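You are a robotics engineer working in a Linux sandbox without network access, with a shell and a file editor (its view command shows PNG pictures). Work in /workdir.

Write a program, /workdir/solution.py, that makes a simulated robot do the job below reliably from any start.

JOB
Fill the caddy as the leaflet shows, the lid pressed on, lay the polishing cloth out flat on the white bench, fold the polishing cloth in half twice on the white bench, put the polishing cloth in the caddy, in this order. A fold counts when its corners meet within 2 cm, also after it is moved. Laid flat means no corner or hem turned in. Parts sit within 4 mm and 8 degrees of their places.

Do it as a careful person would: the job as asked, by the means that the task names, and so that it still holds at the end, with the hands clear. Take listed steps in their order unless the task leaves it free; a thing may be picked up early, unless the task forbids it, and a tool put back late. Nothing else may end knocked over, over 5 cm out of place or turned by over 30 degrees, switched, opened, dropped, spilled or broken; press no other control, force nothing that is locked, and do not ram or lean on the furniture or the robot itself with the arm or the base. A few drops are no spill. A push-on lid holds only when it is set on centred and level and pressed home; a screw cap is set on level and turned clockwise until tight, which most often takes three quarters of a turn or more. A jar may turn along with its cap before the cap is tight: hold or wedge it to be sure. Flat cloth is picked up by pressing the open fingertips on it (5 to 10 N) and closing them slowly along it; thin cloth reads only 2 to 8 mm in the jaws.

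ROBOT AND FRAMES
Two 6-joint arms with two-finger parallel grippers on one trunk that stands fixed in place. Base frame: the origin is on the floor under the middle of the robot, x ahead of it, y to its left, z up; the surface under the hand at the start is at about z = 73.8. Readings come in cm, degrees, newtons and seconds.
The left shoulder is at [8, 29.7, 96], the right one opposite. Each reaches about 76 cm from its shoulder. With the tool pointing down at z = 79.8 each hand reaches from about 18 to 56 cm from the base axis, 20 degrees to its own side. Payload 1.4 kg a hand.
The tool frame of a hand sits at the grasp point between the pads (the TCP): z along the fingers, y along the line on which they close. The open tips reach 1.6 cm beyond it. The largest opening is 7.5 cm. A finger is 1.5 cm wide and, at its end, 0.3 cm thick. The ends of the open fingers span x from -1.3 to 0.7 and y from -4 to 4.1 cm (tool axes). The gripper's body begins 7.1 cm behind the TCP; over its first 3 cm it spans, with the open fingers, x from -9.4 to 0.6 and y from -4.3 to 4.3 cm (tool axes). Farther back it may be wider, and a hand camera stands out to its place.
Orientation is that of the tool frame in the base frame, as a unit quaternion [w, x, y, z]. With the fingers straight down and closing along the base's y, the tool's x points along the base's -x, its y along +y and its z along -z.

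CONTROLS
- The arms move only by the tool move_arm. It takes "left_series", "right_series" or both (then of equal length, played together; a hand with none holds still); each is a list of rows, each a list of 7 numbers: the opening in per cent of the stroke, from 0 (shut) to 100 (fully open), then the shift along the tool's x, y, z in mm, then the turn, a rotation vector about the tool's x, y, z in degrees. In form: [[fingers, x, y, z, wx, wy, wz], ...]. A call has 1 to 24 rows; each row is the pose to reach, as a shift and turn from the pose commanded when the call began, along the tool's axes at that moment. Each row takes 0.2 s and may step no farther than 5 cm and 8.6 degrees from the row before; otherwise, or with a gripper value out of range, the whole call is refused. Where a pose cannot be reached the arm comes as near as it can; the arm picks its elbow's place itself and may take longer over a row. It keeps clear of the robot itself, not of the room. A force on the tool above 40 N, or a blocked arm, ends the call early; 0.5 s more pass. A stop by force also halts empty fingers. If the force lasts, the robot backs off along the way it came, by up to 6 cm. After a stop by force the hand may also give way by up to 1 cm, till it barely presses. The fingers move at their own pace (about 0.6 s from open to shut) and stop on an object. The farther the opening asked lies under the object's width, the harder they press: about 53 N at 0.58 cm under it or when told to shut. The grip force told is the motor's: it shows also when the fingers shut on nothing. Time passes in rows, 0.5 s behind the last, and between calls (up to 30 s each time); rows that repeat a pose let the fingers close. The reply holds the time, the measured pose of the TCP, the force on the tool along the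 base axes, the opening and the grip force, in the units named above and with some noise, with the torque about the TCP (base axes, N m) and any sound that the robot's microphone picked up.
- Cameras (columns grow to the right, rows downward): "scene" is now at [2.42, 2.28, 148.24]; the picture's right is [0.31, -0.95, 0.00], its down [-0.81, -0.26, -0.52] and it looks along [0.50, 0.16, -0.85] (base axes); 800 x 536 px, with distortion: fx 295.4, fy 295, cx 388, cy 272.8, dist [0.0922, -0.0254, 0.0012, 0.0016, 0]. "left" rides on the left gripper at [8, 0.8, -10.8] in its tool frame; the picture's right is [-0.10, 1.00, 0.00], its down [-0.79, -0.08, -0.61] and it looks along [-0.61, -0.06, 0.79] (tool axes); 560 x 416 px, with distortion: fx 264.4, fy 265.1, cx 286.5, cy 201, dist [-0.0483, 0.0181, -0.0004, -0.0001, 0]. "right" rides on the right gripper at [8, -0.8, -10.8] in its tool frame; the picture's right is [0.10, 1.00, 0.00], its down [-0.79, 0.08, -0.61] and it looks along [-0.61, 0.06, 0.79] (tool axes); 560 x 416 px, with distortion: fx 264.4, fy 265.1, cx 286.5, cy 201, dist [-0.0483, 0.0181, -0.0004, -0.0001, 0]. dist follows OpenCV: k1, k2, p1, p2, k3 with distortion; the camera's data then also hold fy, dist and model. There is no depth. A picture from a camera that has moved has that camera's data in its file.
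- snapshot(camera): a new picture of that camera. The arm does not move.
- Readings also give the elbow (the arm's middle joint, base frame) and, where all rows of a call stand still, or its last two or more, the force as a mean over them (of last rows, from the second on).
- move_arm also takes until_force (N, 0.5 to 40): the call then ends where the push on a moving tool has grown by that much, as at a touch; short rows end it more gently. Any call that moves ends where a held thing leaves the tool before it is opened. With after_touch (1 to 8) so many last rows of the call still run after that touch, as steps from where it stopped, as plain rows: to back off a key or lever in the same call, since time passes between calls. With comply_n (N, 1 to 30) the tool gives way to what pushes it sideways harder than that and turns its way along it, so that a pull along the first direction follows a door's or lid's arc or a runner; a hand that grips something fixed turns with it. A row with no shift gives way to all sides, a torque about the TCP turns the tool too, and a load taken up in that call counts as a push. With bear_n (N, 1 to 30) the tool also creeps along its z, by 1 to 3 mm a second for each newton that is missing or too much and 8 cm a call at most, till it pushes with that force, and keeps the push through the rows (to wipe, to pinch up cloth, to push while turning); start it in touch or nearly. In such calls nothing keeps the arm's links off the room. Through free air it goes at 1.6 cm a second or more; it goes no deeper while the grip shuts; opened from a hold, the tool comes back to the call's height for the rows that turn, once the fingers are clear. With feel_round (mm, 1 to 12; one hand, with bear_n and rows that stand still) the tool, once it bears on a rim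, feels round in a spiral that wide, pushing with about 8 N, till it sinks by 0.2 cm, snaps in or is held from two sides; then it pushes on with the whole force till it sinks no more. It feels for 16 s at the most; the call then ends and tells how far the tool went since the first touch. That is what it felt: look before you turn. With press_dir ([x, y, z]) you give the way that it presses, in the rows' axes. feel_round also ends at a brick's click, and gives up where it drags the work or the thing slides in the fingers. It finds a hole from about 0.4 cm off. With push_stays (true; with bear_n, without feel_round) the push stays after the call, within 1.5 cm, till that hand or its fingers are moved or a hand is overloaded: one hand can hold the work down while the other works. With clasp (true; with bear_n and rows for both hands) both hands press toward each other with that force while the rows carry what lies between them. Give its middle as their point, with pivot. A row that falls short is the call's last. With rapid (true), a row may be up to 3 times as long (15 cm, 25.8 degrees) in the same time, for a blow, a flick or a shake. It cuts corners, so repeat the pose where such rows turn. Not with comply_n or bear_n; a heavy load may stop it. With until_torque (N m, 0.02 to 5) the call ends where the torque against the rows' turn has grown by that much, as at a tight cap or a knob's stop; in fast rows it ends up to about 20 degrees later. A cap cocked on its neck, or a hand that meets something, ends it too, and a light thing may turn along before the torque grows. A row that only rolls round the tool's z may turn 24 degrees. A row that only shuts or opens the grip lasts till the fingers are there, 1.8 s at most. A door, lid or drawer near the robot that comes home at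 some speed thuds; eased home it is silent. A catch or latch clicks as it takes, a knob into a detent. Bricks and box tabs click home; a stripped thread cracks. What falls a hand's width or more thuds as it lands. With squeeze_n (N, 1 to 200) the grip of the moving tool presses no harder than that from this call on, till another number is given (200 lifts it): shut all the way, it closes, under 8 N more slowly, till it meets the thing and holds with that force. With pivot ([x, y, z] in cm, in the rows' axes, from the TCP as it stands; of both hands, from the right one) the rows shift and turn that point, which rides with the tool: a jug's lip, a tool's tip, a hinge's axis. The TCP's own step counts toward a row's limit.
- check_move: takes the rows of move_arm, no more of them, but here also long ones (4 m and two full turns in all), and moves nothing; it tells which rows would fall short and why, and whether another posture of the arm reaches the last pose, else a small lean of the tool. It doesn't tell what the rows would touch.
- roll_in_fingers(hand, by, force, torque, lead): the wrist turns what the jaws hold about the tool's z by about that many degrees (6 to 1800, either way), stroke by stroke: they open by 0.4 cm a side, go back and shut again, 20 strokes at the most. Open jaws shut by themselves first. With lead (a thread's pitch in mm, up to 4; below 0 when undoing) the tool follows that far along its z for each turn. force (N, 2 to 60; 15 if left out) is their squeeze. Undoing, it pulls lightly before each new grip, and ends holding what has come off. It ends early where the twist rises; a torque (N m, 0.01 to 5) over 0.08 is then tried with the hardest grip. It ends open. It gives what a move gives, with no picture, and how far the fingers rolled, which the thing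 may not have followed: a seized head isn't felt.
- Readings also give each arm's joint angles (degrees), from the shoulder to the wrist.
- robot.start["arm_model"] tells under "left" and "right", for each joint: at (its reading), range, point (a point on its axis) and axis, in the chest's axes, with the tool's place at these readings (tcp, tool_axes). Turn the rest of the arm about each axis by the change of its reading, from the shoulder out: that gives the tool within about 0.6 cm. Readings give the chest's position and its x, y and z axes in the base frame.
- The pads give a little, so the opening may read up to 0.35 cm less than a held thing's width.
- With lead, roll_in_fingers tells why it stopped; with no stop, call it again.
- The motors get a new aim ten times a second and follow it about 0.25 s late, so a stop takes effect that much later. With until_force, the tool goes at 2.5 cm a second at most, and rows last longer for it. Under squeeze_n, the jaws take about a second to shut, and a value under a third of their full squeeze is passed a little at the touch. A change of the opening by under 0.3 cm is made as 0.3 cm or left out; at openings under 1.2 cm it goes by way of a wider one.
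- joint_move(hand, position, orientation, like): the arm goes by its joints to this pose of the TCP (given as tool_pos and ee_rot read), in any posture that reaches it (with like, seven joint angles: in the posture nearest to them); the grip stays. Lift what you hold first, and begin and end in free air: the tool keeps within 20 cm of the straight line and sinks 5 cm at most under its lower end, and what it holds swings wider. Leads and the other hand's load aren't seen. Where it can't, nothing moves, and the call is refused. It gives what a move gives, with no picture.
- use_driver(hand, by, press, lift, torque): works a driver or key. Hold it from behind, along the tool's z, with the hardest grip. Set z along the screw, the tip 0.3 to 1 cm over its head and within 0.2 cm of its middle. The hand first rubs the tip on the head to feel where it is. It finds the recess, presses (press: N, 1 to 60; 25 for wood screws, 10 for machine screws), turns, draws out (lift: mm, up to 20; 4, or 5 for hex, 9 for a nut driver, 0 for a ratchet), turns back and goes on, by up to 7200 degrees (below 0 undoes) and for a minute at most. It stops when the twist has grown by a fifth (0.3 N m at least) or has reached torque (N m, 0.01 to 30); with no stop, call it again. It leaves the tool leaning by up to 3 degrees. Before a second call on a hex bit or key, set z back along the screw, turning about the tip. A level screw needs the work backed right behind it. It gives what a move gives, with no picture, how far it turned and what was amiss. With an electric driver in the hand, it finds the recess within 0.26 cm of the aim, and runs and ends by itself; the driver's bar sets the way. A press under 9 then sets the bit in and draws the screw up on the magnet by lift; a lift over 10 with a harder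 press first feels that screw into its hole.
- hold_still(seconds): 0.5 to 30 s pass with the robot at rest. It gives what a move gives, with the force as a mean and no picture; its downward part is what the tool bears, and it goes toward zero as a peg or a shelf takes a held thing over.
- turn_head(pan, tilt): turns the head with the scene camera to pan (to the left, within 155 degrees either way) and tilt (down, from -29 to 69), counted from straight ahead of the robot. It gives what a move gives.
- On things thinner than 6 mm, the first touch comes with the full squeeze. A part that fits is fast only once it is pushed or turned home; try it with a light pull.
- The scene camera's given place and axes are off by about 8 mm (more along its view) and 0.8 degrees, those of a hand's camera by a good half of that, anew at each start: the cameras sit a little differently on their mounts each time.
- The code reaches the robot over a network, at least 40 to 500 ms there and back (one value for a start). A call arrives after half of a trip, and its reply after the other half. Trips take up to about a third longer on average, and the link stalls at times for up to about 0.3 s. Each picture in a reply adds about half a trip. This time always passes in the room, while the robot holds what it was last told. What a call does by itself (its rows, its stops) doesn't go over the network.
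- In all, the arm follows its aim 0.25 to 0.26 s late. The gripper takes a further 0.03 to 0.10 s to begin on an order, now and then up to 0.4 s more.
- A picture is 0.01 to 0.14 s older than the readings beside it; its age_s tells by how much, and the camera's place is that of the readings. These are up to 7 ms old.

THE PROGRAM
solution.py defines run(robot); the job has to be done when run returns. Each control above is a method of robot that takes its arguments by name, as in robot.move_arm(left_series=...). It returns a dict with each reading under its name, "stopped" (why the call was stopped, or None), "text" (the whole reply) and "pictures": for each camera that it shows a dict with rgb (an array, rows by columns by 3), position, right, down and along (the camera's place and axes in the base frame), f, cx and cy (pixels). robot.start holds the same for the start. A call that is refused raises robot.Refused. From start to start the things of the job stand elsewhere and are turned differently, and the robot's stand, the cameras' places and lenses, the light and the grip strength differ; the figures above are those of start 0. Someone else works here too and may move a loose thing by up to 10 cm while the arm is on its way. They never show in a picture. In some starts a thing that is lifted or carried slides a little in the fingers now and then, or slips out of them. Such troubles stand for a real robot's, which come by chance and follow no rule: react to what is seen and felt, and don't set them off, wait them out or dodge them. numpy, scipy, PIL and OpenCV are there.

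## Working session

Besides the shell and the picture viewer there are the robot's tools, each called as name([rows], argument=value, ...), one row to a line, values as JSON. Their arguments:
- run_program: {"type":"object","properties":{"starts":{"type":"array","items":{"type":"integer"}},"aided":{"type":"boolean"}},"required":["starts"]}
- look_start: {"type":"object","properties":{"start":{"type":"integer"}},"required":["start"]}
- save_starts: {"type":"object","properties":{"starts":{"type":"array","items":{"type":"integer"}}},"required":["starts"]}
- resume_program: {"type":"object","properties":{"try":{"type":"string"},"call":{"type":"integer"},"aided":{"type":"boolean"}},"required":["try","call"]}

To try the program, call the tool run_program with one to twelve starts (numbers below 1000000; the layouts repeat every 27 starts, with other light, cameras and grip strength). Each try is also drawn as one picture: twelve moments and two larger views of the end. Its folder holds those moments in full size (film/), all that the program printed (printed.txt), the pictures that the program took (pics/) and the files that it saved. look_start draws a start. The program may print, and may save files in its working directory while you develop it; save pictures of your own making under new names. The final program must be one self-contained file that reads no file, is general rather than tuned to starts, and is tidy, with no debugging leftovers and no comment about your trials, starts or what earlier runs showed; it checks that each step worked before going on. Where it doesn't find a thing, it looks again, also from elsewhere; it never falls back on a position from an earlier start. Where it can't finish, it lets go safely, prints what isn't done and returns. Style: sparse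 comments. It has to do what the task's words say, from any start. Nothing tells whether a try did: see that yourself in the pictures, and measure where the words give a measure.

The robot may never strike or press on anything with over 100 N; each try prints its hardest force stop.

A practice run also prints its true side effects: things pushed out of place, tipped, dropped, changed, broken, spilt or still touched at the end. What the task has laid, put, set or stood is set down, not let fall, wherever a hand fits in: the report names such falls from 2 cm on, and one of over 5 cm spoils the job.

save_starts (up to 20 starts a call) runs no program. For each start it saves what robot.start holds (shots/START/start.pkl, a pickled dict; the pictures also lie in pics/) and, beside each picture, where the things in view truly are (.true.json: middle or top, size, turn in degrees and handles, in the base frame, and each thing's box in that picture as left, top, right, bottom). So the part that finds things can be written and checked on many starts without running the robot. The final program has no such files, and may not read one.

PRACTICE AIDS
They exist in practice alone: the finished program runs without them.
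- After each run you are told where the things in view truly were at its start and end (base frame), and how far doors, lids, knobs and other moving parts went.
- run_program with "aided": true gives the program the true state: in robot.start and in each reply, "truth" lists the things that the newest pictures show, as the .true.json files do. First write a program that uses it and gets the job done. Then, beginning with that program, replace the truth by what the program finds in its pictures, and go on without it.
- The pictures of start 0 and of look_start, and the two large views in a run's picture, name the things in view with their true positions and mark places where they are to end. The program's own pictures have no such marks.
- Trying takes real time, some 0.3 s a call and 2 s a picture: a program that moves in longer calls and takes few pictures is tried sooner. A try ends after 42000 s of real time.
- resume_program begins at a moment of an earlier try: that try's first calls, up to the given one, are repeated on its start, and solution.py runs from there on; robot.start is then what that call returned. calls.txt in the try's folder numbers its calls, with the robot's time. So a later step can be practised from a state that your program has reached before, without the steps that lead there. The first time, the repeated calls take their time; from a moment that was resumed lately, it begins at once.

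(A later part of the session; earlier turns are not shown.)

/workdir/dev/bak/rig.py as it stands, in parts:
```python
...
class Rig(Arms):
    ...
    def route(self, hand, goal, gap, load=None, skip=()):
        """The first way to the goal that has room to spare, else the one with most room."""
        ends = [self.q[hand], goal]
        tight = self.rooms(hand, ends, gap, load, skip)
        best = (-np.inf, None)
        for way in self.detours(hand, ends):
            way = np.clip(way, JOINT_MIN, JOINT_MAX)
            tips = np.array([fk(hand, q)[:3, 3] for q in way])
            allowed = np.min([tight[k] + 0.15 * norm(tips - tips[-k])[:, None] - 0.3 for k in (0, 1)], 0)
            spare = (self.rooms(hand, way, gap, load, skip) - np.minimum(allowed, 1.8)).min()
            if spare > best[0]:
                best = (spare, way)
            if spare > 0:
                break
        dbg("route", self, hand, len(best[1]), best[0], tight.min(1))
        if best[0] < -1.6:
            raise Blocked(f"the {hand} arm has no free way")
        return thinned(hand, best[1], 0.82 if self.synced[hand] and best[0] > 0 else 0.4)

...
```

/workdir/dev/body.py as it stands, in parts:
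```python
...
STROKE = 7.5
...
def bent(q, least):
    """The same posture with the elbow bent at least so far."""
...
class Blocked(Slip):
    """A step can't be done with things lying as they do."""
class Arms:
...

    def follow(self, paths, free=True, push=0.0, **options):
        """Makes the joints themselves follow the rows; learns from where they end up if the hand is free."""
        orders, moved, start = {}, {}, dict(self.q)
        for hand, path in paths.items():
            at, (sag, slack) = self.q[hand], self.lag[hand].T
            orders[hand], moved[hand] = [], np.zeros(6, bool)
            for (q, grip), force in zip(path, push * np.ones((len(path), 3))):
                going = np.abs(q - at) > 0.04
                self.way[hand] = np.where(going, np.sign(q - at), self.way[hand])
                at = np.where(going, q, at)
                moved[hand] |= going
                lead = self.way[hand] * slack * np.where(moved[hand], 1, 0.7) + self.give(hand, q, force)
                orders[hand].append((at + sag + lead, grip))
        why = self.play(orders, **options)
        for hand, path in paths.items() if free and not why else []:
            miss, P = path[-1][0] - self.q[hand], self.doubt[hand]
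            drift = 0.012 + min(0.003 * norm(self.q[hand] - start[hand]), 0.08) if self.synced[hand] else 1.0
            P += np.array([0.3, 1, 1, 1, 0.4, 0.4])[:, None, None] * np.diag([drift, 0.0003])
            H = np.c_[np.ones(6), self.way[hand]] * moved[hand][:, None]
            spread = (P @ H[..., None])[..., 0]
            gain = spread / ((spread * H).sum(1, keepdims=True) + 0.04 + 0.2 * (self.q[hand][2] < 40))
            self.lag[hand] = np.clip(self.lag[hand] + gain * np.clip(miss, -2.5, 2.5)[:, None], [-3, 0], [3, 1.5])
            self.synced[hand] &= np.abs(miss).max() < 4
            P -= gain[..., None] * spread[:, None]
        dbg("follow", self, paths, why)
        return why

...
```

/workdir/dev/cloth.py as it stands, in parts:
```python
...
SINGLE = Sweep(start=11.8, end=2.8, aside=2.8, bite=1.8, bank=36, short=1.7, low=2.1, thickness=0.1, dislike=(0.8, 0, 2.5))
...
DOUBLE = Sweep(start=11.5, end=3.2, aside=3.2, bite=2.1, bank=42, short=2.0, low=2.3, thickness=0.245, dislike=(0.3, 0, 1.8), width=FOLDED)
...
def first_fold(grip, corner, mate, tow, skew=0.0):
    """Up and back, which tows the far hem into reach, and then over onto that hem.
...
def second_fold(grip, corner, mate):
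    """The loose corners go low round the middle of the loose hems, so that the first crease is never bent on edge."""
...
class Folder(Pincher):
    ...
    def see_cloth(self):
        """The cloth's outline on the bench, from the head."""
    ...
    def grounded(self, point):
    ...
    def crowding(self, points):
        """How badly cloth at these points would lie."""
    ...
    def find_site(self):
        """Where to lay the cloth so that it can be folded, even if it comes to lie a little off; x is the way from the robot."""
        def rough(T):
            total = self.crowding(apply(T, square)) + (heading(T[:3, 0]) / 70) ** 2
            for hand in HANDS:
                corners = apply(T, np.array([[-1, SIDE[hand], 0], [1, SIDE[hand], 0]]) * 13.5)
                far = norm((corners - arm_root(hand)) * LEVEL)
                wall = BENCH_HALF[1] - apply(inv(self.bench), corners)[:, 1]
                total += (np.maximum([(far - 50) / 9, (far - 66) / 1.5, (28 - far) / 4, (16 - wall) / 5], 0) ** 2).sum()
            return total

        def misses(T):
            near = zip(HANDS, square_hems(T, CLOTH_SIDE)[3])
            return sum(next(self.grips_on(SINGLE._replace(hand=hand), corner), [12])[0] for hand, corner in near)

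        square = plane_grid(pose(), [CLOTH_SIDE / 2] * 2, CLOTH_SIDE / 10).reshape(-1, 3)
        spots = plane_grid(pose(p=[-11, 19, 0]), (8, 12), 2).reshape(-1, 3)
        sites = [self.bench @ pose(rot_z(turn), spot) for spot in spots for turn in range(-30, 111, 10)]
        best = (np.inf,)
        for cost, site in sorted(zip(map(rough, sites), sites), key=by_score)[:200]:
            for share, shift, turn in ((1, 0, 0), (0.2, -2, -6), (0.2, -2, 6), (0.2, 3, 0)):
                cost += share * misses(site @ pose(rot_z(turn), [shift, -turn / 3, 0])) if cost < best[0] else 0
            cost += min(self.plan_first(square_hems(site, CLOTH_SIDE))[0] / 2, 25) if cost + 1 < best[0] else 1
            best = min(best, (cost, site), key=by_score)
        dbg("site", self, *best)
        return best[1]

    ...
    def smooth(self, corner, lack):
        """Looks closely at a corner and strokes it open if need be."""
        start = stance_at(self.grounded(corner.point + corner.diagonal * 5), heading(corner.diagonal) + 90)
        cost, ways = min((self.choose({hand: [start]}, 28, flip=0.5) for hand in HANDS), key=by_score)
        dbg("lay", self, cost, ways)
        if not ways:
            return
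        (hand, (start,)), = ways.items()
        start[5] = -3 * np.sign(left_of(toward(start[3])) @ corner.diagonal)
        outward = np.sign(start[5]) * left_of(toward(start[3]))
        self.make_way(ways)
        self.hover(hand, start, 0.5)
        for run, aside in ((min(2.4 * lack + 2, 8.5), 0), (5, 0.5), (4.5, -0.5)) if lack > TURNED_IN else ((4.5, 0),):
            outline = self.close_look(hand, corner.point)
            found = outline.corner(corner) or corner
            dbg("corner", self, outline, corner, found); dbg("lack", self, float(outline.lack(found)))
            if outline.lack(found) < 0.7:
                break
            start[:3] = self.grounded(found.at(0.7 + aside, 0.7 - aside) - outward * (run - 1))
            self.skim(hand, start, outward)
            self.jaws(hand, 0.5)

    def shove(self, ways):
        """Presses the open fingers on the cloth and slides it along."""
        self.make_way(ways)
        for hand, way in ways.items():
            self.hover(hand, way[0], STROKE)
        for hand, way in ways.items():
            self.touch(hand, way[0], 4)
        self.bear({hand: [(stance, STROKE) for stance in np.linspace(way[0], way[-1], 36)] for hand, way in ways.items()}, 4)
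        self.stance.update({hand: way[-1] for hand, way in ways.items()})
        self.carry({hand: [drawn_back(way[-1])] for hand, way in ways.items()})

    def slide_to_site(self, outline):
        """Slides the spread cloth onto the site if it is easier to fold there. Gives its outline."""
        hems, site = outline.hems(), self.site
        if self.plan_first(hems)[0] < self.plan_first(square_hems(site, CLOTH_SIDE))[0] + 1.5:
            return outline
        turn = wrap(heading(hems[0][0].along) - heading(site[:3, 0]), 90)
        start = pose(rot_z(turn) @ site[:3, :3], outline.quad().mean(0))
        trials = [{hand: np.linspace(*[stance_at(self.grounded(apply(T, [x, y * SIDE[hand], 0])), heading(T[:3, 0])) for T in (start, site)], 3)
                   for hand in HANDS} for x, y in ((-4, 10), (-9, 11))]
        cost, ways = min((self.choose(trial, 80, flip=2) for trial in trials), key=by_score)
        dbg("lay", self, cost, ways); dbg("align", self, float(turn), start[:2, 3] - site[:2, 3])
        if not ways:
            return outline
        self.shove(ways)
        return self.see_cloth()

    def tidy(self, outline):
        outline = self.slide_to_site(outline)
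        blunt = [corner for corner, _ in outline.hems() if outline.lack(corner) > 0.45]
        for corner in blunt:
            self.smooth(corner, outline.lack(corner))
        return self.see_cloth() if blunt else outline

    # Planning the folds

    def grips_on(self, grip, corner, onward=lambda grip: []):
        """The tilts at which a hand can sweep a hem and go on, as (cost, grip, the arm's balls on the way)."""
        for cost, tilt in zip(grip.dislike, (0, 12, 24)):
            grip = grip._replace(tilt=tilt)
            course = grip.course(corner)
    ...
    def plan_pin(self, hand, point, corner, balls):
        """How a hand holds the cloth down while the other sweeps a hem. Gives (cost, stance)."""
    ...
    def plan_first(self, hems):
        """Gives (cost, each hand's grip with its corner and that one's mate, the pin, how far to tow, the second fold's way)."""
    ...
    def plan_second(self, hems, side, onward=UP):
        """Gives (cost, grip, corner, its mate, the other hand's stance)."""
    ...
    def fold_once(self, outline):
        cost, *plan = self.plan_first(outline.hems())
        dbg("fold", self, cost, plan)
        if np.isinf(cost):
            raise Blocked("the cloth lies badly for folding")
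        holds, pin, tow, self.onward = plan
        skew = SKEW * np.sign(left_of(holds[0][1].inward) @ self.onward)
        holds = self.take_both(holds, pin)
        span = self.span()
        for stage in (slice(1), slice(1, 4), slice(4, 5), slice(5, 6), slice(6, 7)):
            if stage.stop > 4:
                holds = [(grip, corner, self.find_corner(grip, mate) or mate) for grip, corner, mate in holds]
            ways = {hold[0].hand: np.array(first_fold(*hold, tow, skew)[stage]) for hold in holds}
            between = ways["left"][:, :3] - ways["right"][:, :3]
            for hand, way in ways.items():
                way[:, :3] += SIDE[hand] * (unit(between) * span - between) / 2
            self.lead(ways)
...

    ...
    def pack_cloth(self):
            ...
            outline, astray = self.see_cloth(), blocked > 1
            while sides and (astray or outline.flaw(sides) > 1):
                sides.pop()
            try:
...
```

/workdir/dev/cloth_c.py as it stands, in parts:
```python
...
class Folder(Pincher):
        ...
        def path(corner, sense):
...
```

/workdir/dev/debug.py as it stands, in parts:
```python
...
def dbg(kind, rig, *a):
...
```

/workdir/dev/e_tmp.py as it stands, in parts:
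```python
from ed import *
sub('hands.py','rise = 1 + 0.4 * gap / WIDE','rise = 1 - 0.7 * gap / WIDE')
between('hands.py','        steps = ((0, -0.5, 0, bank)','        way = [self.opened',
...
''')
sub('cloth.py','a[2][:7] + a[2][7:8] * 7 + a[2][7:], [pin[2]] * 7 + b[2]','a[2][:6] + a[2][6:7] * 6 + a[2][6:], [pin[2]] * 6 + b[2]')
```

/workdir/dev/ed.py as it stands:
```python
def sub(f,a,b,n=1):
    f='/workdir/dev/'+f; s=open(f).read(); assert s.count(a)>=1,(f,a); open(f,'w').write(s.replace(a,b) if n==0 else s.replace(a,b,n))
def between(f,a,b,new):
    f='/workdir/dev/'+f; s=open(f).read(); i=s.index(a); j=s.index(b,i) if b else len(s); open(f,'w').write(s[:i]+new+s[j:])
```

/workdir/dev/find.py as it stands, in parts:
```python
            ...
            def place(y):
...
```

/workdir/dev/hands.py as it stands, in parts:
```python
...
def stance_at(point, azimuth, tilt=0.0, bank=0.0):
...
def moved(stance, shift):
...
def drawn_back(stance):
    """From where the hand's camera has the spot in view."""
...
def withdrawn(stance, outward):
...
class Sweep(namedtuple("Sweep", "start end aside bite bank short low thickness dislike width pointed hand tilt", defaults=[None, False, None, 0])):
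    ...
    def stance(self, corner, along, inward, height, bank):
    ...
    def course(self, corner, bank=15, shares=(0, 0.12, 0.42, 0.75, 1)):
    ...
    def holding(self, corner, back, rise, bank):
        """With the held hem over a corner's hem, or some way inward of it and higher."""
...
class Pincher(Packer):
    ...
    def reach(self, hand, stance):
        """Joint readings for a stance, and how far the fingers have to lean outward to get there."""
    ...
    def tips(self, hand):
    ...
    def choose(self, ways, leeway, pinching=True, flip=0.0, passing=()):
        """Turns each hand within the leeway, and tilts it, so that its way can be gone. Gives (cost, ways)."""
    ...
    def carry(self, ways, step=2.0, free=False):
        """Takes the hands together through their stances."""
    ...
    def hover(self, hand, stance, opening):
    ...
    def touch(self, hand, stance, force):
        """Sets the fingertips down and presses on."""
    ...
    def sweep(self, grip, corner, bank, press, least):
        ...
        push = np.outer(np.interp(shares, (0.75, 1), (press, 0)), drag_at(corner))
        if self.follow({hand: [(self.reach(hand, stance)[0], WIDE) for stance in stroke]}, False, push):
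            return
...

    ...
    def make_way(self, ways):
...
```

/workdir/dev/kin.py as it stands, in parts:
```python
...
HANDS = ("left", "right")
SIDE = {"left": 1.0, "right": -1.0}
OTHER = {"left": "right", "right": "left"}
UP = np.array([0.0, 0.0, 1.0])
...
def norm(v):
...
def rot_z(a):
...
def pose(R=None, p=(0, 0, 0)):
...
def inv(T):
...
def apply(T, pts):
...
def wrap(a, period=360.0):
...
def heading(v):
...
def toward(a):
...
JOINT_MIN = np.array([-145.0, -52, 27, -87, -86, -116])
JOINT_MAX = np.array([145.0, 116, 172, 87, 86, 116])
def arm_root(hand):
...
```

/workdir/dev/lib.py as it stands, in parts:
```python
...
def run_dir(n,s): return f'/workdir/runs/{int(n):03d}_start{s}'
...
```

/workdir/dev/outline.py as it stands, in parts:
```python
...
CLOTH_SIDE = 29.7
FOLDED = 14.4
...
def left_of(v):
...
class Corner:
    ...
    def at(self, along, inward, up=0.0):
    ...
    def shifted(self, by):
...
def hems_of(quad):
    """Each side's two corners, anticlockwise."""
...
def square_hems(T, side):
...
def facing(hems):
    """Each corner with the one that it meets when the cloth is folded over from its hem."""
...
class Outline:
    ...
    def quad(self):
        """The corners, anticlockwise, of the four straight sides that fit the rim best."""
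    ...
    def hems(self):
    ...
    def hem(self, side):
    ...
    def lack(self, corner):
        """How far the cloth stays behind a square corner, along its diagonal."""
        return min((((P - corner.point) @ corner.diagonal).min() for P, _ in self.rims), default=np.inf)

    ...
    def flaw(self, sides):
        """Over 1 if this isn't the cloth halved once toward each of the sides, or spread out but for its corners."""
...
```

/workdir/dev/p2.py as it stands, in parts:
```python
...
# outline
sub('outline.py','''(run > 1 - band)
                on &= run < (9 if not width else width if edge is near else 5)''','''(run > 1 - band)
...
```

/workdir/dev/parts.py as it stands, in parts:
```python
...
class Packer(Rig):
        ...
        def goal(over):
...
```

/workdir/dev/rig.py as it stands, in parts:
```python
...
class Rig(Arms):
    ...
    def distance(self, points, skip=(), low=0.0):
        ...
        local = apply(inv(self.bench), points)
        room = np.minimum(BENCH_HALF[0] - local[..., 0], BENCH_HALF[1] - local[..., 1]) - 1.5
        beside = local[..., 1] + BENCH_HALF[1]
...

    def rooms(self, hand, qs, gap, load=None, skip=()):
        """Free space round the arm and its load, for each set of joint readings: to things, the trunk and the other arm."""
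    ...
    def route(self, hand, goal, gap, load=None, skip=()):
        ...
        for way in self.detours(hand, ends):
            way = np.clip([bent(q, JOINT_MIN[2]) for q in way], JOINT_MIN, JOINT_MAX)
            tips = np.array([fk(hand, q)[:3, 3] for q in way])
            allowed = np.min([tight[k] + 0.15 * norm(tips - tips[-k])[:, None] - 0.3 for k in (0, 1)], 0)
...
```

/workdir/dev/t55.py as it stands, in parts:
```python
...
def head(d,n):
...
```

```bash
cd /workdir/dev; python - <<'EOF'
from ed import *
sub('rig.py', "            way = np.clip(way, JOINT_MIN, JOINT_MAX)\n", "            way = np.clip([bent(q, JOINT_MIN[2]) for q in way], JOINT_MIN, JOINT_MAX)\n")
EOF
for s in 173 175; do echo "== $s"; grep "SITE\|fold\|FOLD\|align [-0-9]\|CLOTH\|SLIP" /workdir/runs/127_start$s/log.txt | tr -s ' ' | cut -c1-190 | head -32; done
```

```text
== 173
162 213s CLOTH 0 area 0.22 flaw 17.17 open 0.20 
162 213s SITE 6.65 [48. 7.] -13
214 332s CLOTH 0 area 0.53 flaw 13.18 open 0.51 
255 412s CLOTH 0 area 0.83 flaw 6.89 open 0.83 
285 509s CLOTH 0 area 0.95 flaw 1.27 [ 0.3 -1.4 -1.7 -0.3] 0.70 0.40 open 0.93 [0.2 2.3 1.6 0. ] 
317 610s CLOTH 0 area 0.96 flaw 1.22 [-0.2 -0.2 -1.6 -0.6] 1.50 0.70 open 0.94 [1.9 0. 0.1 1.4] 
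349 710s CLOTH 0 area 0.98 flaw 0.72 [-0.4 -0.2 -0.9 -0.1] 0.60 0.60 open 0.96 [0.3 2.1 1.2 0. ] 
353 723s CLOTH 0 area 0.98 flaw 0.70 [-0.4 -0.2 -0.9 -0.1] 0.60 0.50 open 0.96 [0.3 2.1 1.2 0. ] 
353 723s FOLD 3.65 l t12 r t24 pin t36 tow 16
460 912s CLOTH 1 area 0.49 flaw 0.14 [-0.1 0.4 -0.5 0.3] 0.50 0.40 open 0.48 [3.7 1.6 1.2 1.7] MEET [2.3 1.9] all 28.1 xy 28.1
460 912s FOLD 54.61 r t0 a10 at [28 -1] in 74 pin t24
524 1044s CLOTH 2 area 0.26 flaw 0.68 [ 1.5 1.7 -2.2 2. ] 1.40 0.40 open 0.25 [3.4 0.8 2.4 0.8] MEET [2.8 2.3] all 4.5 xy 3.8
524 1044s FOLD inf 
534 1078s CLOTH 2 area 0.26 flaw 0.49 [-1.3 1.3 1.6 1. ] 0.80 0.20 open 0.25 [3.1 0.7 1.4 0. ] MEET [2.4 1.6] all 4.9 xy 3.8
534 1078s FOLD 2.49 r t24 a0 at [39 2] in 106 pin t46
605 1212s SLIP the cloth's hem wasn't gripped
608 1220s CLOTH 2 area 0.26 flaw 0.51 [-1.3 1.3 1.7 1.5] 0.80 0.30 open 0.26 [3.2 0.9 0.9 0. ] MEET [2.3 1. ] all 5.2 xy 4.1
608 1220s FOLD 2.50 r t24 a0 at [39 2] in 107 pin t46
680 1355s SLIP the cloth's hem wasn't gripped
683 1363s CLOTH 2 area 0.26 flaw 0.55 [-1.4 1.2 1.8 1.6] 0.70 0.20 open 0.26 [3.2 0.9 1. 0. ] MEET [2.4 1.1] all 5.3 xy 4.2
683 1363s SITE 6.50 [48. 7.] -13
726 1474s CLOTH 0 area 0.33 flaw 11.92 open 0.32 
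771 1572s CLOTH 0 area 0.29 flaw 15.83 open 0.28 
817 1643s SLIP the cloth wasn't gripped
819 1648s CLOTH 0 area 0.28 flaw 15.91 open 0.28 
858 1730s CLOTH 0 area 0.34 flaw 14.96 open 0.32 
907 1819s CLOTH 0 area 0.97 flaw 1.21 [-0.1 -0.1 -0.2 -1.6] 1.30 0.30 open 0.96 [-0. -0. 0.1 0.6] 
938 1917s CLOTH 0 area 0.97 flaw 0.88 [-0.4 -1.1 0. -0.5] 2.00 0.60 open 0.95 [ 0.5 1.8 0.7 -0. ] 
950 1948s CLOTH 0 area 0.97 flaw 1.20 [-0.5 -1.6 0.2 -0.3] 0.70 0.60 open 0.95 [ 0.5 1.3 0.7 -0. ] 
 self.fold_once(self.lay_flat(outline, astray))
== 175
153 257s CLOTH 0 area 0.24 flaw 15.67 open 0.21 
153 257s SITE 19.23 [45. 23.] 1
176 347s CLOTH 0 area 0.39 flaw 14.13 open 0.37 
221 442s CLOTH 0 area 0.98 flaw 0.53 [-0.7 -0.4 -0.2 -0.2] 0.60 0.20 open 0.99 [0.1 1.8 0.1 0.4] 
221 442s align -2.85 [-3.4 3.42]
236 486s CLOTH 0 area 0.97 flaw 0.75 [-0.8 -0.6 -1. -0.1] 0.50 0.40 open 0.96 [0.1 1.8 0.1 0.4] 
244 512s CLOTH 0 area 0.97 flaw 0.75 [-0.8 -0.5 -1. -0.1] 0.50 0.30 open 0.96 [0.1 1.8 0.1 0.4] 
244 512s FOLD inf 
244 512s SLIP the cloth lies badly for folding
245 512s CLOTH 0 area 0.97 flaw 0.74 [-0.8 -0.6 -1. -0.1] 0.60 0.30 open 0.96 [0.1 1.8 0.1 0.4] 
245 512s SITE 18.64 [45. 23.] 1
245 512s align 5.94 [-1.91 1.4 ]
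260 584s CLOTH 0 area 0.95 flaw 1.25 [-0.7 -0.5 -1.6 -0.3] 0.70 0.40 open 0.95 [0.1 1.8 0.1 0.4] 
268 608s CLOTH 0 area 0.95 flaw 1.26 [-0.7 -0.5 -1.6 -0.4] 0.70 0.40 open 0.95 [0.1 1.8 0.1 0.4] 
306 736s CLOTH 0 area 0.97 flaw 0.62 [-0.8 -0.5 -0.4 -0.3] 0.60 0.30 open 0.95 [1.6 0.1 0.1 1.6] 
306 736s align -2.33 [-3.6 -0.13]
321 780s CLOTH 0 area 0.94 flaw 1.77 [-1.1 -0.3 -2.3 -0.4] 0.70 0.60 open 0.92 [1.7 0.1 0.1 1.6] 
350 862s CLOTH 0 area 0.70 flaw 12.47 open 0.69 
388 946s CLOTH 0 area 0.99 flaw 0.44 [-0.5 -0.2 0.1 -0. ] 1.60 0.20 open 0.99 [0.1 1.2 0.3 0.6] 
388 946s align 1.42 [-7.34 -0.24]
402 988s CLOTH 0 area 0.96 flaw 1.70 [-2.2 -0.1 -0.3 0.1] 1.40 0.30 open 0.96 [0.1 1.2 0.3 0.6] 
419 1031s CLOTH 0 area 0.96 flaw 1.56 [-2. -0.3 -0.3 0.2] 0.70 0.30 open 0.96 [0.1 2. 0.3 0.6] 
455 1157s CLOTH 0 area 0.97 flaw 0.81 [-0.7 -1.1 -0.6 0.2] 0.80 0.40 open 0.95 [1.7 0.1 0.1 1.6] 
455 1157s align -2.85 [-3.9 0.53]
469 1199s CLOTH 0 area 0.94 flaw 1.73 [-1.1 -0.7 -2.3 0.1] 0.80 0.60 open 0.92 [1.7 0.1 0.1 1.6] 
 self.fold_once(self.lay_flat(outline, astray))
```

```bash
cd /workdir/dev && cat > t66.py <<'EOF'
from t55 import *
d=run_dir(127,175);print(sorted(os.path.basename(f) for f in glob.glob(d+'/state_s*.pkl'))[:8])
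r,v,o,P=head(d,244);print(o.quad()[:,:2].round(0).tolist(),'stand',r.world.place('stand')[:2,3].round(0),'site',r.site[:2,3].round(0))
for dx in (-6,-3,0,3):
  for dy in (-3,0,3):
    S=r.site@pose(p=[dx,dy,0]);out=''
    for h,c in zip(HANDS,square_hems(S,CLOTH_SIDE)[3]):
        out+=' | '+h[0]+' '+' '.join('t%d:%.1f'%(g.tilt,k) for k,g,_ in r.grips_on(SINGLE._replace(hand=h),c))
    print(dx,dy,'%.1f'%r.plan_first(square_hems(S,CLOTH_SIDE))[0],out)
d=run_dir(127,173);r,v,o,P=head(d,460);print(o.quad()[:,:2].round(0).tolist(),r.sides,r.onward,'stand',r.world.place('stand')[:2,3].round(0))
for (c,m),h in itertools.product(sum(facing(o.hems()),[]),HANDS):
    side=r.sides[0]
    if abs(c.along@side)<.7: continue
    g=DOUBLE._replace(hand=h,aside=FOLDED-3.6 if c.along@side>0 else DOUBLE.aside)
    print(h,c.point[:2].round(0),g.aside,['t%d:%.1f'%(x.tilt,k) for k,x,_ in r.grips_on(g,c)],['t%d:%.1f+%.1f'%(x.tilt,k,r.plan_pin(OTHER[h],c.at(FOLDED/2,17),c,b)[0]) for k,x,b in r.grips_on(g,c,lambda g:second_fold(g,c,m))])
EOF
python t66.py
```

```text
['state_s153.pkl', 'state_s221.pkl', 'state_s236.pkl', 'state_s244.pkl', 'state_s245.pkl', 'state_s260.pkl', 'state_s268.pkl', 'state_s306.pkl']
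[[29.0, 8.0], [58.0, 11.0], [56.0, 40.0], [28.0, 37.0]] stand [52. -0.] site [45. 23.]
-6 -3 inf  | l  | r 
-6 0 inf  | l  | r 
-6 3 inf  | l  | r 
-3 -3 inf  | l  | r 
-3 0 inf  | l  | r 
-3 3 inf  | l  | r 
0 -3 4.2  | l t0:3.0 t12:0.0 t24:2.6 | r t12:0.0 t24:2.5
0 0 4.1  | l t0:4.3 t12:1.4 t24:3.3 | r t12:0.0 t24:2.5
0 3 6.7  | l t0:5.5 t12:3.0 t24:4.1 | r t24:2.5
3 -3 3.2  | l t0:3.0 t12:0.0 t24:2.5 | r t12:0.0 t24:2.5
3 0 3.0  | l t0:4.0 t12:1.0 t24:3.0 | r t12:0.0 t24:2.5
3 3 7.4  | l t0:5.0 t12:2.2 t24:3.9 | r t24:2.5
[[29.0, -1.0], [43.0, -5.0], [51.0, 24.0], [37.0, 27.0]] [array([ 0.97, -0.24, -0.  ])] [-0.29 -0.96  0.  ] stand [ 50. -22.]
left [29. -1.] 10.8 [] []
right [29. -1.] 10.8 ['t0:0.3'] ['t0:34.1+0.0']
left [43. -5.] 3.2 [] []
right [43. -5.] 3.2 [] []
left [51. 24.] 3.2 [] []
right [51. 24.] 3.2 [] []
left [37. 27.] 10.8 ['t0:0.3', 't12:0.0', 't24:1.8'] []
right [37. 27.] 10.8 [] []
```

```bash
cd /workdir/dev && cat > t67.py <<'EOF'
from t55 import *
def why(r,h,way,gap=1.5):
    inward=np.sign(way[-1][5])*left_of(toward(way[-1][3]))
    for s in [*way,withdrawn(way[-1],-inward)]:
        q,lean=r.reach(h,s);print('  ',(s-np.r_[0,0,r.world.level,0,0,0]).round(0).astype(int),'roll',round(s[3]-heading(s[:3]-arm_root(h))),'q',q.round(0).astype(int),'lean',lean,r.rooms(h,[q],gap,skip=[OTHER[h],'cloth'])[0,:2].round(1))
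if __name__=='__main__':
    d=run_dir(127,175);r,v,o,P=head(d,244);S=r.site@pose(p=[-3,0,0]);pairs=facing(square_hems(S,CLOTH_SIDE))[3]
    for h,(c,m) in zip(HANDS,pairs):
        g=SINGLE._replace(hand=h,tilt=12);print(h);why(r,h,g.course(c)[3:]+first_fold(g,c,m.shifted(m.inward*11),12)[:2])
    d=run_dir(127,173);r,v,o,P=head(d,460);side=r.sides[0]
    for (c,m) in sum(facing(o.hems()),[]):
        if c.along@side>.7:
            h='right' if c.point[1]<5 else 'left';g=DOUBLE._replace(hand=h,aside=FOLDED-3.6);print(h);why(r,h,second_fold(g,c,m))
EOF
python t67.py
```

```text
left
   [ 31  32   2 -89  12  28] roll -95 q [  4   6 169 -25 -16  94] lean 0 [2.6 1.3]
   [ 32  35   2 -89  12  36] roll -100 q [ 14   9 172 -39 -21 102] lean inf [2.6 0.4]
   [ 32  35   3 -89  12  36] roll -100 q [ 14   8 172 -39 -21 102] lean inf [2.6 0.5]
   [ 30  35   7 -89  12  22] roll -100 q [ 12 -14 160  12 -18 101] lean 0 [2.6 4.5]
   [ 27  35  16 -89  12  15] roll -102 q [ 12 -27 143  50 -17 102] lean 0 [2.6 7.2]
   [ 23  35  18 -89  12  10] roll -104 q [ 14 -33 140  63 -16 104] lean 0 [2.6 5.4]
right
   [ 32  13   2  91  12 -28] roll 32 q [ 68  52  84  21 -19 -28] lean 0 [2.6 1.6]
   [ 32  11   2  91  12 -36] roll 33 q [ 69  48  96  10 -27 -30] lean 0 [ 2.6 -0.5]
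   [ 32  11   3  91  12 -36] roll 33 q [ 69  47  96  10 -27 -31] lean 0 [ 2.6 -0.4]
   [ 30  11   7  91  12 -22] roll 32 q [ 67  42  87  31 -14 -28] lean 0 [2.6 4.6]
   [ 27  10  16  91  12 -15] roll 29 q [ 67  36  74  54  -8 -25] lean 0 [2.6 7.2]
   [ 24  10  18  91  12 -10] roll 24 q [ 70  34  72  60  -5 -21] lean 0 [2.6 6. ]
right
   [ 40  -2   3 -16   0  42] roll -55 q [ 24  38 116  -6  32  43] lean 0 [2.6 8.3]
   [37  4  6 29  0  1] roll -18 q [46 61 49 68  2 12] lean 0 [ 2.6 10. ]
   [ 34   9   4  74   0 -40] roll 20 q [ 69  64  57  52 -39 -12] lean 0 [2.6 3.3]
   [ 35  13   4  59   0 -40] roll 3 q [ 69  75  33  64 -41   8] lean 14 [2.6 1.8]
   [ 36  16   4  44   0 -40] roll -12 q [ 68  76  30  59 -41  25] lean 32 [2.6 1.4]
   [ 38  18   4  29   0 -40] roll -27 q [ 66  73  35  50 -37  39] lean 47 [2.6 2.9]
   [ 40  20   4  14   0 -40] roll -41 q [ 62  74  30  48 -30  50] lean 57 [2.6 5.2]
   [ 43  22   4  -1   0 -40] roll -55 q [ 57  74  34  39 -22  60] lean 66 [2.6 8.4]
   [ 47  23   2 -16   0 -40] roll -68 q [ 53  76  34  32 -13  68] lean 73 [ 2.6 12.2]
   [ 48  26   4 -16   0 -28] roll -69 q [52 78 32 23 -8 66] lean 71 [ 2.6 12.9]
left
   [ 47  22   3 -16   0 -42] roll -5 q [  5  71  48  79 -40  22] lean 0 [-0.1 20.8]
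   [ 41  19   6 -61   0  -1] roll -43 q [-20  39  89  54  -1  36] lean 0 [ 2.6 17.7]
   [  36   15    4 -106    0   40] roll -80 q [-41  17 153 -24  16  66] lean 0 [2.6 2. ]
   [ 34  12   4 -91   0  40] roll -59 q [-52  22 140  -7  30  43] lean 0 [2.6 1.6]
   [ 34   9   4 -76   0  40] roll -39 q [-57  31 122  15  37  20] lean 0 [2.6 2.5]
   [ 34   6   4 -61   0  40] roll -20 q [-58  43  99  39  39  -1] lean 0 [2.6 2.2]
   [ 35   3   4 -46   0  40] roll -3 q [-57  58  72  63  38 -19] lean 0 [2.6 2.7]
   [ 37   0   4 -31   0  40] roll 13 q [-55  73  41  83  36 -35] lean 5 [2.6 4.1]
   [ 39  -2   2 -16   0  40] roll 28 q [-52  78  30  84  33 -49] lean 19 [2.6 6. ]
   [ 38  -6   4 -16   0  28] roll 32 q [-52  72  32  79  23 -44] lean 17 [2.6 5.7]
```

```bash
cd /workdir/dev && cat > e1.py <<'EOF'
from ed import *
sub('outline.py', "return min((((P - corner.point) @ corner.diagonal).min() for P, _ in self.rims), default=np.inf)",
 """offsets = np.vstack([self.points] + [P for P, _ in self.rims[1:]]) - corner.point
        return (offsets[norm(offsets) < 10] @ corner.diagonal).min(initial=10)""")
sub('rig.py', "BENCH_HALF[1] - local[..., 1]) - 1.5", "BENCH_HALF[1] - local[..., 1]) - 1.0")
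sub('body.py', "def follow(self, paths, free=True, push=0.0, **options):", "def follow(self, paths, free=True, pushes=None, **options):")
sub('body.py', "zip(path, push * np.ones((len(path), 3))):", "zip(path, np.ones((len(path), 3)) * (pushes[hand] if pushes else 0)):")
sub('hands.py', "for stance in stroke]}, False, push):", "for stance in stroke]}, False, {hand: push}):")
sub('cloth.py', """            if outline.lack(found) < 0.7:
                break""", """            if not 0.7 < outline.lack(found) < lack + 2:
                break""")
between('cloth.py', '''    def shove(self, ways):''', '''    def tidy(self''', '''    def shove(self, ways):
        """Presses the open fingers on the cloth and slides it along."""
        self.make_way(ways)
        rows, pushes = {}, {}
        for hand, way in ways.items():
            self.hover(hand, way[0], STROKE)
        for hand, way in ways.items():
            self.touch(hand, way[0], 4)
            rise, run = UP * (self.tips(hand)[2] - way[0, 2]), way[-1, :3] - way[0, :3]
            rows[hand] = [(self.reach(hand, moved(stance, rise))[0], STROKE) for stance in np.linspace(way[0], way[-1], 36)]
            pushes[hand], self.stance[hand] = 3 * run / max(norm(run), 3) - 4 * UP, way[-1]
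        self.follow(rows, False, pushes)
        dbg("shoved", self, [self.tips(hand) - way[-1, :3] for hand, way in ways.items()])
        self.carry({hand: [drawn_back(way[-1])] for hand, way in ways.items()})

    def slide(self, start, goal, spots):
        """Slides the cloth to another pose, with the hands on a spot and its mirror image. Gives whether they could."""
        trials = [{hand: np.linspace(*[stance_at(self.grounded(apply(T, [x, y * SIDE[hand], 0])), heading(T[:3, 0])) for T in (start, goal)], 3)
                   for hand in HANDS} for x, y in spots]
        cost, ways = min((self.choose(trial, 80, flip=2) for trial in trials), key=by_score)
        dbg("lay", self, cost, ways); dbg("align", self, float(heading(start[:3, 0]) - heading(goal[:3, 0])), start[:2, 3] - goal[:2, 3])
        if ways:
            self.shove(ways)
        return bool(ways)

    def slide_to_site(self, outline):
        """Draws the spread cloth onto the site by its leading side, if it is easier to fold there. Gives its outline."""
        hems, site = outline.hems(), self.site
        if self.plan_first(hems)[0] < self.plan_first(square_hems(site, CLOTH_SIDE))[0] + 2.5:
            return outline
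        turn = wrap(heading(hems[0][0].along) - heading(site[:3, 0]), 90)
        start = pose(rot_z(turn) @ site[:3, :3], outline.quad().mean(0))
        lead = np.clip(4 * (inv(start) @ site)[0, 3], -9, 9)
        return self.see_cloth() if self.slide(start, site, [(lead, 9.5), (0.85 * lead, 8)]) else outline

    def slide_strip(self, outline, cost):
        """Slides the once folded cloth to where the second fold has most leeway. Gives whether it did."""
        def rate(T):
            return self.crowding(apply(T, rim)) + self.plan_second(hems_of(apply(T, quad)), T[:3, 0], self.onward)[0]

        start = pose(rot_z(heading(-outline.hem(self.sides[0])[0].inward)), outline.quad().mean(0))
        quad, rim = apply(inv(start), outline.quad()), apply(inv(start), outline.points[::8])
        moves = list(itertools.product((-3, 0, 3, 6), range(-9, 10, 3), (-12, 0, 12)))
        goals = [start @ pose(rot_z(turn), [x, y, 0]) for x, y, turn in moves]
        costs = np.minimum([rate(goal) for goal in goals], 30)
        best = np.argmin(costs + ndimage.uniform_filter(costs.reshape(4, 7, 3)).ravel() + norm(np.divide(moves, (5, 5, 12))))
        return costs[best] < min(cost, 30) - 4 and self.slide(start, goals[best], [(0, 9)])

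''')
sub('cloth.py', """        dbg("fold", self, cost, plan)
        if np.isinf(cost):
            raise Blocked("the cloth lies badly for folding")
        grip, corner, mate, pin = plan""", """        dbg("fold", self, cost, plan)
        if cost > 9 and self.slide_strip(outline, cost):
            return
        if cost > 30:
            raise Blocked("the cloth lies badly for folding")
        grip, corner, mate, pin = plan""")
sub('cloth.py', """return sum(next(self.grips_on(SINGLE._replace(hand=hand), corner), [12])[0] for hand, corner in near)""",
"""return sum(min([12] + [cost for cost, *_ in self.grips_on(SINGLE._replace(hand=hand), corner, lambda grip: [grip.holding(corner, 1, 9, 20)])])
                       for hand, corner in near)""")
sub('cloth.py', "((1, 0, 0), (0.2, -2, -6), (0.2, -2, 6), (0.2, 3, 0))", "((0.5, 0, 0), (0.3, -2.5, -6), (0.3, -2.5, 6), (0.2, 3, 0))")
EOF
python e1.py; grep -n "def dbg" -A42 cdbg.py | cut -c1-170; cat opt.py c7.py; grep -n "bear(" *.py | grep -v "^t[0-9]\|cloth_\|^c[0-9]" | cut -c1-100
```

```text
13:def dbg_flaw(o, *m): o.measures = m
14:def dbg_cloth(rig, o, sides):
15-    v = _D.view; S = 6
16-    d, l = np.meshgrid(np.arange(47, -3, -1 / S), np.arange(-1, 64, 1 / S), indexing='ij')
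17-    im = sample(v.rgb, v.project(apply(rig.bench, np.stack([d - BENCH_HALF[0], BENCH_HALF[1] - l, 0 * d], -1))))
18-    def px(p): a = _DL(rig, v.at_height(v.project(p), rig.world.level)); return np.array([int((a[1] + 1) * S), int((47 - a[0]) * S)])
19-    for t in o.vertices(): cv2.putText(im, '%.0f' % (100 * t.square), tuple(px(t.point - t.inward * 2) + [-8, 4]), 0, 0.45, (255, 0, 0), 1)
20-    P = _corners(rig); f = o.flaw(sides)
21-    for k, p in enumerate(P if P is not None else []):
22-        cv2.circle(im, tuple(px(p)), 2, (0, 0, 255), -1); cv2.putText(im, str(k), tuple(px(p) + [3, -3]), 0, 0.4, (0, 0, 255), 1)
23-    dbg('image', rig, 'top', im)
24-    say('CLOTH', len(sides), 'area %.2f' % (o.area / CLOTH_SIDE ** 2), 'flaw', float(f), *[np.round(m, 1) for m in o.measures if f < 3], *(('open', _D.truth['polishing
25-    if f < 1.5 or not getattr(_D, 'once', 0): _D.once = 1; dbg('stage', rig, 's%d' % _D.calls); _D.notes.pop()
26-    _D.notes.append('%s%.0f' % ('aFG'[len(sides)], 100 * o.area / CLOTH_SIDE ** 2))
27-    _D.n = getattr(_D, 'n', 0) + 1
28-    if _D.n > globals().get('MAXN', 99) or (globals().get('STRICT') and sides and f > 1): raise KeyError('enough')
29:def dbg_close(rig, v, o): o.view = v
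30:def dbg_corner(rig, o, c, f):
31-    im = sample(o.view.rgb, o.view.project(plane_grid(o.plane, o.half, o.CELL)))
32-    def px(p): return tuple(np.round((apply(inv(o.plane), p)[:2] + o.half) / o.CELL).astype(int)[::-1].tolist())
33-    cv2.circle(im, px(c.point), 2, (255, 0, 0), -1)
34-    for leg in (f.along, f.inward) if f else []: cv2.line(im, px(f.point), px(f.point + 6 * leg), (0, 0, 255), 1)
35-    P = _corners(rig); b = ''; A = np.array([c.along, c.inward, UP])
36-    if P is not None and f:
37-        low = P[P[:, 2] < rig.world.level + 2.5]; b = (f.point - low[np.argmin(norm((low - f.point) * LEVEL))]) if len(low) else np.zeros(3)
38-        _D.bias = {**getattr(_D, 'bias', {}), o.view.hand: b * LEVEL * (norm(b * LEVEL) < 2)}; b = np.round(A @ b, 1)
39-    say('  corner', f and np.round(A @ (f.point - c.point), 1)[:2], 'seen-true', b)
40-    cv2.imwrite('k%03d.jpg' % _D.calls, im[::-1, ::-1, ::-1])
41:def dbg_hold(rig, value, cost, hold): say('  hold', float(value), float(cost), *['%s %s %.2f' % (h[0], _DL(rig, t.point)[:2], getattr(t, 'square', 9)) for h, t in hold
42-def _ways(rig, ways): return ['%s %s>%s roll %.0f>%.0f tilt %d bank %d lean %s' % (h[0], *[_DL(rig, s[:3])[:2].round().astype(int) for s in w[[0, -1]]], *[s[3] - headi
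43:def dbg_lay(rig, cost, ways): say('  lay', float(cost), *_ways(rig, ways))
44:def dbg_half(rig, S): _D.half = {h: '%.1f/%.0f' % (rig.gap(h), rig.state[h + '_finger_force']) for h in S}
45:def dbg_pinch(rig, S): say('  pinch', *['%s %s %.2f %s' % (h[0], _D.half[h], rig.gap(h), s[3:].round()) for h, s in S.items()], getattr(_D, 'level', ''))
46-def _fmt(v): return '[' + ' '.join('%.1f' % x for x in v) + ']'
47:def dbg_end(rig):
48-    rig.look(); say('END', _meet(_corners(rig))); _D.notes.append(_meet(_corners(rig)))
49:def dbg_tell(rig, tag, hand, c):
50-    if not globals().get('DOWN'): return
51-    v = _D.view if tag == 'under' else rig.look(hand); cv2.imwrite('m%03d.jpg' % _D.calls, v.rgb[40:380, 95:475, ::-1]); P = _corners(rig); A = np.array([c.along, c.in
52-    if P is not None: say('T', hand[0], tag, '%.2f' % rig.gap(hand), 'tip', _fmt(A @ (rig.tips(hand) - o)), 'b %d l' % rig.stance[hand][5], rig.reach(hand, rig.stance[
53:def dbg_site(rig, cost, T): say('SITE', float(cost), T[:2, 3].round(), round(heading(T[:3, 0])))
54-def _plan(p):
55-    if not p: return ''
56-    if isinstance(p[0], list): return ' '.join('%s t%d' % (g.hand[0], g.tilt) for g, c, m in p[0]) + ' pin t%d tow %d' % (p[1][4], p[2])
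57-    return '%s t%d a%.0f at %s in %d pin t%d' % (p[0].hand[0], p[0].tilt, p[0].aside, p[1].point[:2].astype(int), heading(p[1].inward), p[3][4])
58:def dbg_fold(rig, cost, p): say('FOLD', float(cost), _plan(p) if cost < 1e9 else '')
59:def dbg_lack(rig, lack):
60-    P = _corners(rig); say('  lack', lack, *(['D %.1f/%.1f z' % (norm((P[0] - P[2])[:2]), norm((P[1] - P[3])[:2])), _fmt(P[:, 2] - rig.world.level), np.argmin(norm(P -
61:def dbg_align(rig, turn, shift): say('  align', turn, np.round(shift, 1))

MAXN = 18; DOWN = 1; LIMIT = 4200
_flaw = Outline.flaw
Outline.flaw = lambda self, sides: _flaw(self, sides) / (2.5 if sides else 1)

def run(robot):
    rig = restore(Folder, robot); sides = rig.sides
    for _ in range(6):
        outline = rig.see_cloth()
        if sides and outline.flaw(sides) > 2.5: break
        try:
            if len(sides) == 2:
                if rig.stow(outline): break
            elif sides: rig.fold_again(outline)
            else: rig.fold_once(outline)
        except Slip as slip:
            dbg("slip", rig, slip); rig.put_down()
    rig.park(); dbg("end", rig)
MAXN = 7; DOWN = 1; LIMIT = 1500
e21.py:15:            rig.bear({hand: [(st(gap), gap)] * 2}, force, squeeze_n=squeeze)
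e22.py:15:    rig.bear({hand: [(s, g) for g in np.r_[np.linspace(wide, narrow, 4), narrow]]}, 6, squ
e23.py:11:    rig.bear({hand: [(s, g) for g in np.r_[np.linspace(wide, 0, 7), 0]]}, 8, squeeze_n=30)
e24.py:11:        rig.carry({hand: [moved(at(a), UP * 2.5)]}, free=True); rig.carry({hand: [at(a)]},
e25.py:18:    rig.bear({hand: [(s, wide) for s in np.linspace(W[0], W[1], 10)]}, 2); tell(rig, hand,
e26.py:18:    rig.bear({hand: [(s, wide) for s in np.linspace(W[0], W[1], 10)]}, 2); tell(rig, hand,
e26.py:28:    rig.bear({hand: [(stance_at(s[:3], az + k), 7.4) for k in np.linspace(0, by, 20)]}, 3)
e27.py:21:    rig.bear({other: [(a, g) for g in np.r_[np.linspace(7.4, narrow, 4), narrow]]}, 6, squ
e27.py:22:    rig.bear({hand: [(B(c, x, .3, MOUTH), MOUTH) for x in np.linspace(-1.5, DEEP, 10)]}, 1
e27.py:23:    rig.bear({other: [(a, g) for g in np.r_[np.linspace(narrow, 7.0, 4), 7.0]]}, 6)
e28.py:18:    rig.bear({hand: [(s, wide) for s in np.linspace(W[0], W[1], 10)]}, 2)
e28.py:32:    rig.bear({hand: [(stance_at(s[:3], az + k), 7.4) for k in np.linspace(0, by, 20)]}, 3)
e29.py:18:    rig.bear({hand: [(s, wide) for s in np.linspace(W[0], W[1], 10)]}, 2)
e29.py:32:    rig.bear({hand: [(stance_at(s[:3], az + k), 7.4) for k in np.linspace(0, by, 20)]}, 3)
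e30.py:13:    rig.bear({hand: [(stance_at(s[:3] + [6 * k / by, 0, 0], az + k), 7.4) for k in np.lins
e30.py:22:    rig.bear({hand: [(B(c, a, 2.2 + a / 3, .8), MOUTH) for a in np.linspace(-1.5, 3, 10)]}
ex.py:72:    rig.bear({h: [(s, gap) for s in W[h]] for h in W}, 4)
hands.py:230:    def bear(self, rows, force, **options):
hands.py:245:                if not self.bear({hand: [(closing(stance, gap), gap)] * 2 for hand, sta
hands_c.py:163:    def bear(self, rows, force, **options):
hands_c.py:172:            self.bear({hand: [(banked(stance, stance[5] + rock), self.grip[hand])] fo
hands_c.py:191:                if not self.bear({hand: [(closing(stance, gap), gap)] * 2 for hand, s
hands_pinch.py:177:    def bear(self, rows, force, **options):
hands_pinch.py:186:            self.bear({hand: [(banked(stance, stance[5] + rock), self.grip[hand])
hands_pinch.py:205:                if not self.bear({hand: [(closing(stance, gap), gap)] * 2 for han
hands_pinch.py:223:        self.bear({hand: [(between, MOUTH) for between in np.linspace(outside, op
```

```bash
cd /workdir/dev; echo "def dbg_shoved(rig, m): say('  shoved', *map(_fmt, m))" >> cdbg.py; cat > t68.py <<'EOF'
import glob,sys,re
for n in sys.argv[1:]:
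  for d in sorted(glob.glob(f'/workdir/runs/{n}_start*')):
    out=''
    for l in open(d+'/log.txt'):
        l=' '.join(l.split());w=l.split()
        if 'CLOTH 1' in l: out+=' F1 f%s'%w[7]+(' '+re.search(r'MEET (\[.*?\])',l).group(1) if 'MEET' in l else '')
        if 'CLOTH 2' in l: out+=' F2 f%s xy%s'%(w[7],w[-1])
        if len(w)>2 and w[2]=='sweep': out+=' (%s)'%' '.join(w[3:]).replace('right','r').replace('left','l')
        if len(w)>2 and w[2]=='END': out+=' END '+w[-1]
    print(d[-3:],out[:330])
EOF
python t68.py 127; (python t31.py 13 25 0 > /tmp/a.txt 2>&1 & python - <<'EOF' > /tmp/b.txt 2>&1
from t55 import *
d=run_dir(127,173);r,v,o,P=head(d,460);t=time.time()
r.shove=lambda w:print({h:x[[0,-1]].round(0).tolist() for h,x in w.items()})
print(r.plan_second(o.hems(),r.sides[0],r.onward)[0],r.slide_strip(o,50),time.time()-t)
d=run_dir(127,175);r,v,o,P=head(d,388);r.see_cloth=lambda:1
r.shove=lambda w:print({h:x[[0,-1]].round(0).tolist() for h,x in w.items()})
print(r.slide_to_site(o))
EOF
python t31.py 2 18 >> /tmp/b.txt; wait); cat /tmp/a.txt /tmp/b.txt | cut -c1-300
```

```text
171  (l 15 0.20 1.30) (r 15 0.20 1.20) F1 f0.30 [1.6 1.5] (l 15 0.20 1.20) (l 9 0.24 1.00) (l 20 0.29 1.60) F2 f0.17 xy5.2 F2 f0.29 xy5.3 (r 15 0.59 2.40) END 5.4
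173  (l 15 6.97 0.00) (l 9 0.25 1.50) (r 15 6.97 0.20) (r 9 6.99 0.00) (r 20 6.99 0.00) (r 12 0.24 0.00) F1 f0.14 [2.3 1.9] (r 15 0.18 1.50) (r 9 0.20 1.80) (r 20 0.29 1.40) F2 f0.68 xy3.8 F2 f0.49 xy3.8 (r 15 0.35 2.10) (r 9 0.34 2.40) (r 20 0.34 2.10) (r 12 0.35 2.20) F2 f0.51 xy4.1 (r 15 0.34 2.40) (r 9 0.34 2.00) (r 20 0.34 1.70
174  (l 15 6.95 0.00) (l 9 6.95 0.00) (l 20 0.22 0.70) (r 15 6.95 0.10) (r 9 7.02 0.40) (r 20 0.22 0.40) F1 f0.23 [1.9 2. ] (l 15 0.29 1.00) F2 f0.45 xy2.5 F2 f0.62 xy2.4 (r 15 0.47 3.30) END 1.6
175 
177  (l 15 6.96 0.00) (l 9 6.96 0.00) (l 20 0.20 1.60) (r 15 0.20 1.20) F1 f0.20 [1.1 1.8] (l 15 7.04 0.70) (l 9 7.04 0.30) (l 20 0.20 0.70) (l 12 0.20 0.30) F1 f0.33 [0.8 1.8] (l 15 7.00 0.50) (l 9 0.28 0.80) F2 f0.47 xy1.8 F2 f0.60 xy1.8 (r 15 0.48 2.90) END 1.3
178  (l 15 0.20 1.70) (r 15 0.20 1.60) F1 f0.40 [2. 3.1] (l 15 0.27 1.60) F2 f0.32 xy2.5 F2 f0.39 xy2.5 F2 f0.42 xy2.5 (r 15 0.54 2.70) END 2.4
181  (l 15 6.89 0.70) (l 9 0.00 0.70) (l 20 0.00 0.60) (l 12 0.00 0.60) (r 15 7.03 0.00) (r 9 0.21 1.40) (l 15 7.00 0.00) (l 9 7.00 0.50) (l 20 0.21 1.30) F1 f0.15 [1.7 0.8] (l 15 0.28 1.50) F2 f0.27 xy1.2 F2 f0.35 xy1.3 (r 15 0.49 2.60) END 0.5
182  (l 15 7.14 0.00) (l 9 6.95 0.00) (l 20 6.95 0.00) (l 12 0.00 0.00) (r 15 0.23 1.20) (l 15 7.03 0.10) (l 9 7.03 0.00) (l 20 7.03 0.00) (l 12 0.19 0.00) F1 f0.19 [2.2 0.8] (l 15 0.27 1.30) F2 f0.45 xy2.1 F2 f0.53 xy2.2 (r 15 0.46 2.80) END 1.2
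183  (l 15 6.97 0.00) (l 9 6.97 0.00) (l 20 6.97 0.00) (l 12 0.00 0.00) (r 15 7.04 0.30) (r 9 0.20 1.30) (l 15 6.97 0.50) (l 9 0.20 0.70) F1 f0.17 [2.3 1.1] (l 15 0.31 1.50) F2 f0.30 xy1.6 F2 f0.37 xy1.7 (r 15 0.44 3.30) END 2.8
184  END 23.1
186  (l 15 7.02 0.70) (l 9 0.20 0.70) (r 15 0.20 1.50) F1 f0.23 [0.8 1.3] (l 15 6.97 0.80) (l 9 0.29 1.00) F2 f0.14 xy5.5 (r 15 0.52 3.50) END 5.7
187 
13 14.7 [48 18] 0 23s  F1 3.8 l t12 r t24 pin t36 tow 16 |F2 1.6 l t12 a11 at [33 33] in -90 pin t24 |inf shove 1.5 l -85 [0 0] |stow 0.4 r t12 a0 at [34  3] in 94 pin t46 29s
25 30.4 [44 25] 4 13s  F1 7.2 l t12 r t24 pin t36 tow 12 |F2 0.2 l t12 a11 at [32 39] in -86 pin t35 |inf shove 2.8 l -88 [ 0 -4] |stow 0.5 r t12 a0 at [35  5] in 95 pin t46 20s
0 23.6 [47 25] -1 13s  F1 7.7 l t12 r t24 pin t36 tow 16 |F2 2.0 l t0 a11 at [32 40] in -91 pin t35 |inf shove 4.0 l -53 [-4 -4] |stow 0.4 r t12 a0 at [33  3] in 125 pin t46 18s
{'left': [[42.0, 20.0, 74.0, -16.0, 0.0, 0.0], [49.0, 14.0, 74.0, -28.0, 0.0, 0.0]], 'right': [[37.0, 2.0, 74.0, -36.0, 0.0, 0.0], [41.0, -1.0, 74.0, -48.0, 0.0, 0.0]]}
8.510334430568376 True 14.931175470352173
{'left': [[46.0, 33.0, 73.0, 2.0, 0.0, 0.0], [54.0, 33.0, 73.0, 1.0, 0.0, 0.0]], 'right': [[47.0, 14.0, 73.0, 22.0, 35.0, 0.0], [54.0, 14.0, 73.0, 21.0, 35.0, 0.0]]}
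1
2 9.7 [ 47 -12] -12 76s  F1 9.4 r t12 l t24 pin t36 tow 16 |F2 8.3 r t24 a11 at [ 30 -23] in 78 pin t24 |inf shove 3.5 l -176 [0 0] |stow 1.5 r t0 a0 at [34 -9] in 81 pin t46 85s
18 24.8 [ 55 -17] 14 69s  F1 8.2 r t12 l t24 pin t36 tow 16 |F2 1.9 r t24 a11 at [ 45 -35] in 104 pin t35 |inf shove 2.7 r 139 [ 0 -4] |stow 1.0 r t12 a0 at [ 37 -19] in 63 pin t46 75s
```

```bash
cd /workdir/dev && python - <<'EOF'
from ed import *
sub('cloth.py', "(astray or outline.flaw(sides) > 1)", "(astray or outline.flaw(sides) > 2.4)")
open('opt.py','w').write("\nMAXN = 18; DOWN = 1; LIMIT = 3600\n")
EOF
python build.py job opt; for f in body rig parts find outline hands cloth; do cp $f.py bak/${f}_129.py; done; grep -n "LIMIT" debug.py | cut -c1-200
```

```text
3166 lines
23:            if _time.time() - _D.t0 > globals().get('LIMIT', 3000): raise KeyError('time')
```

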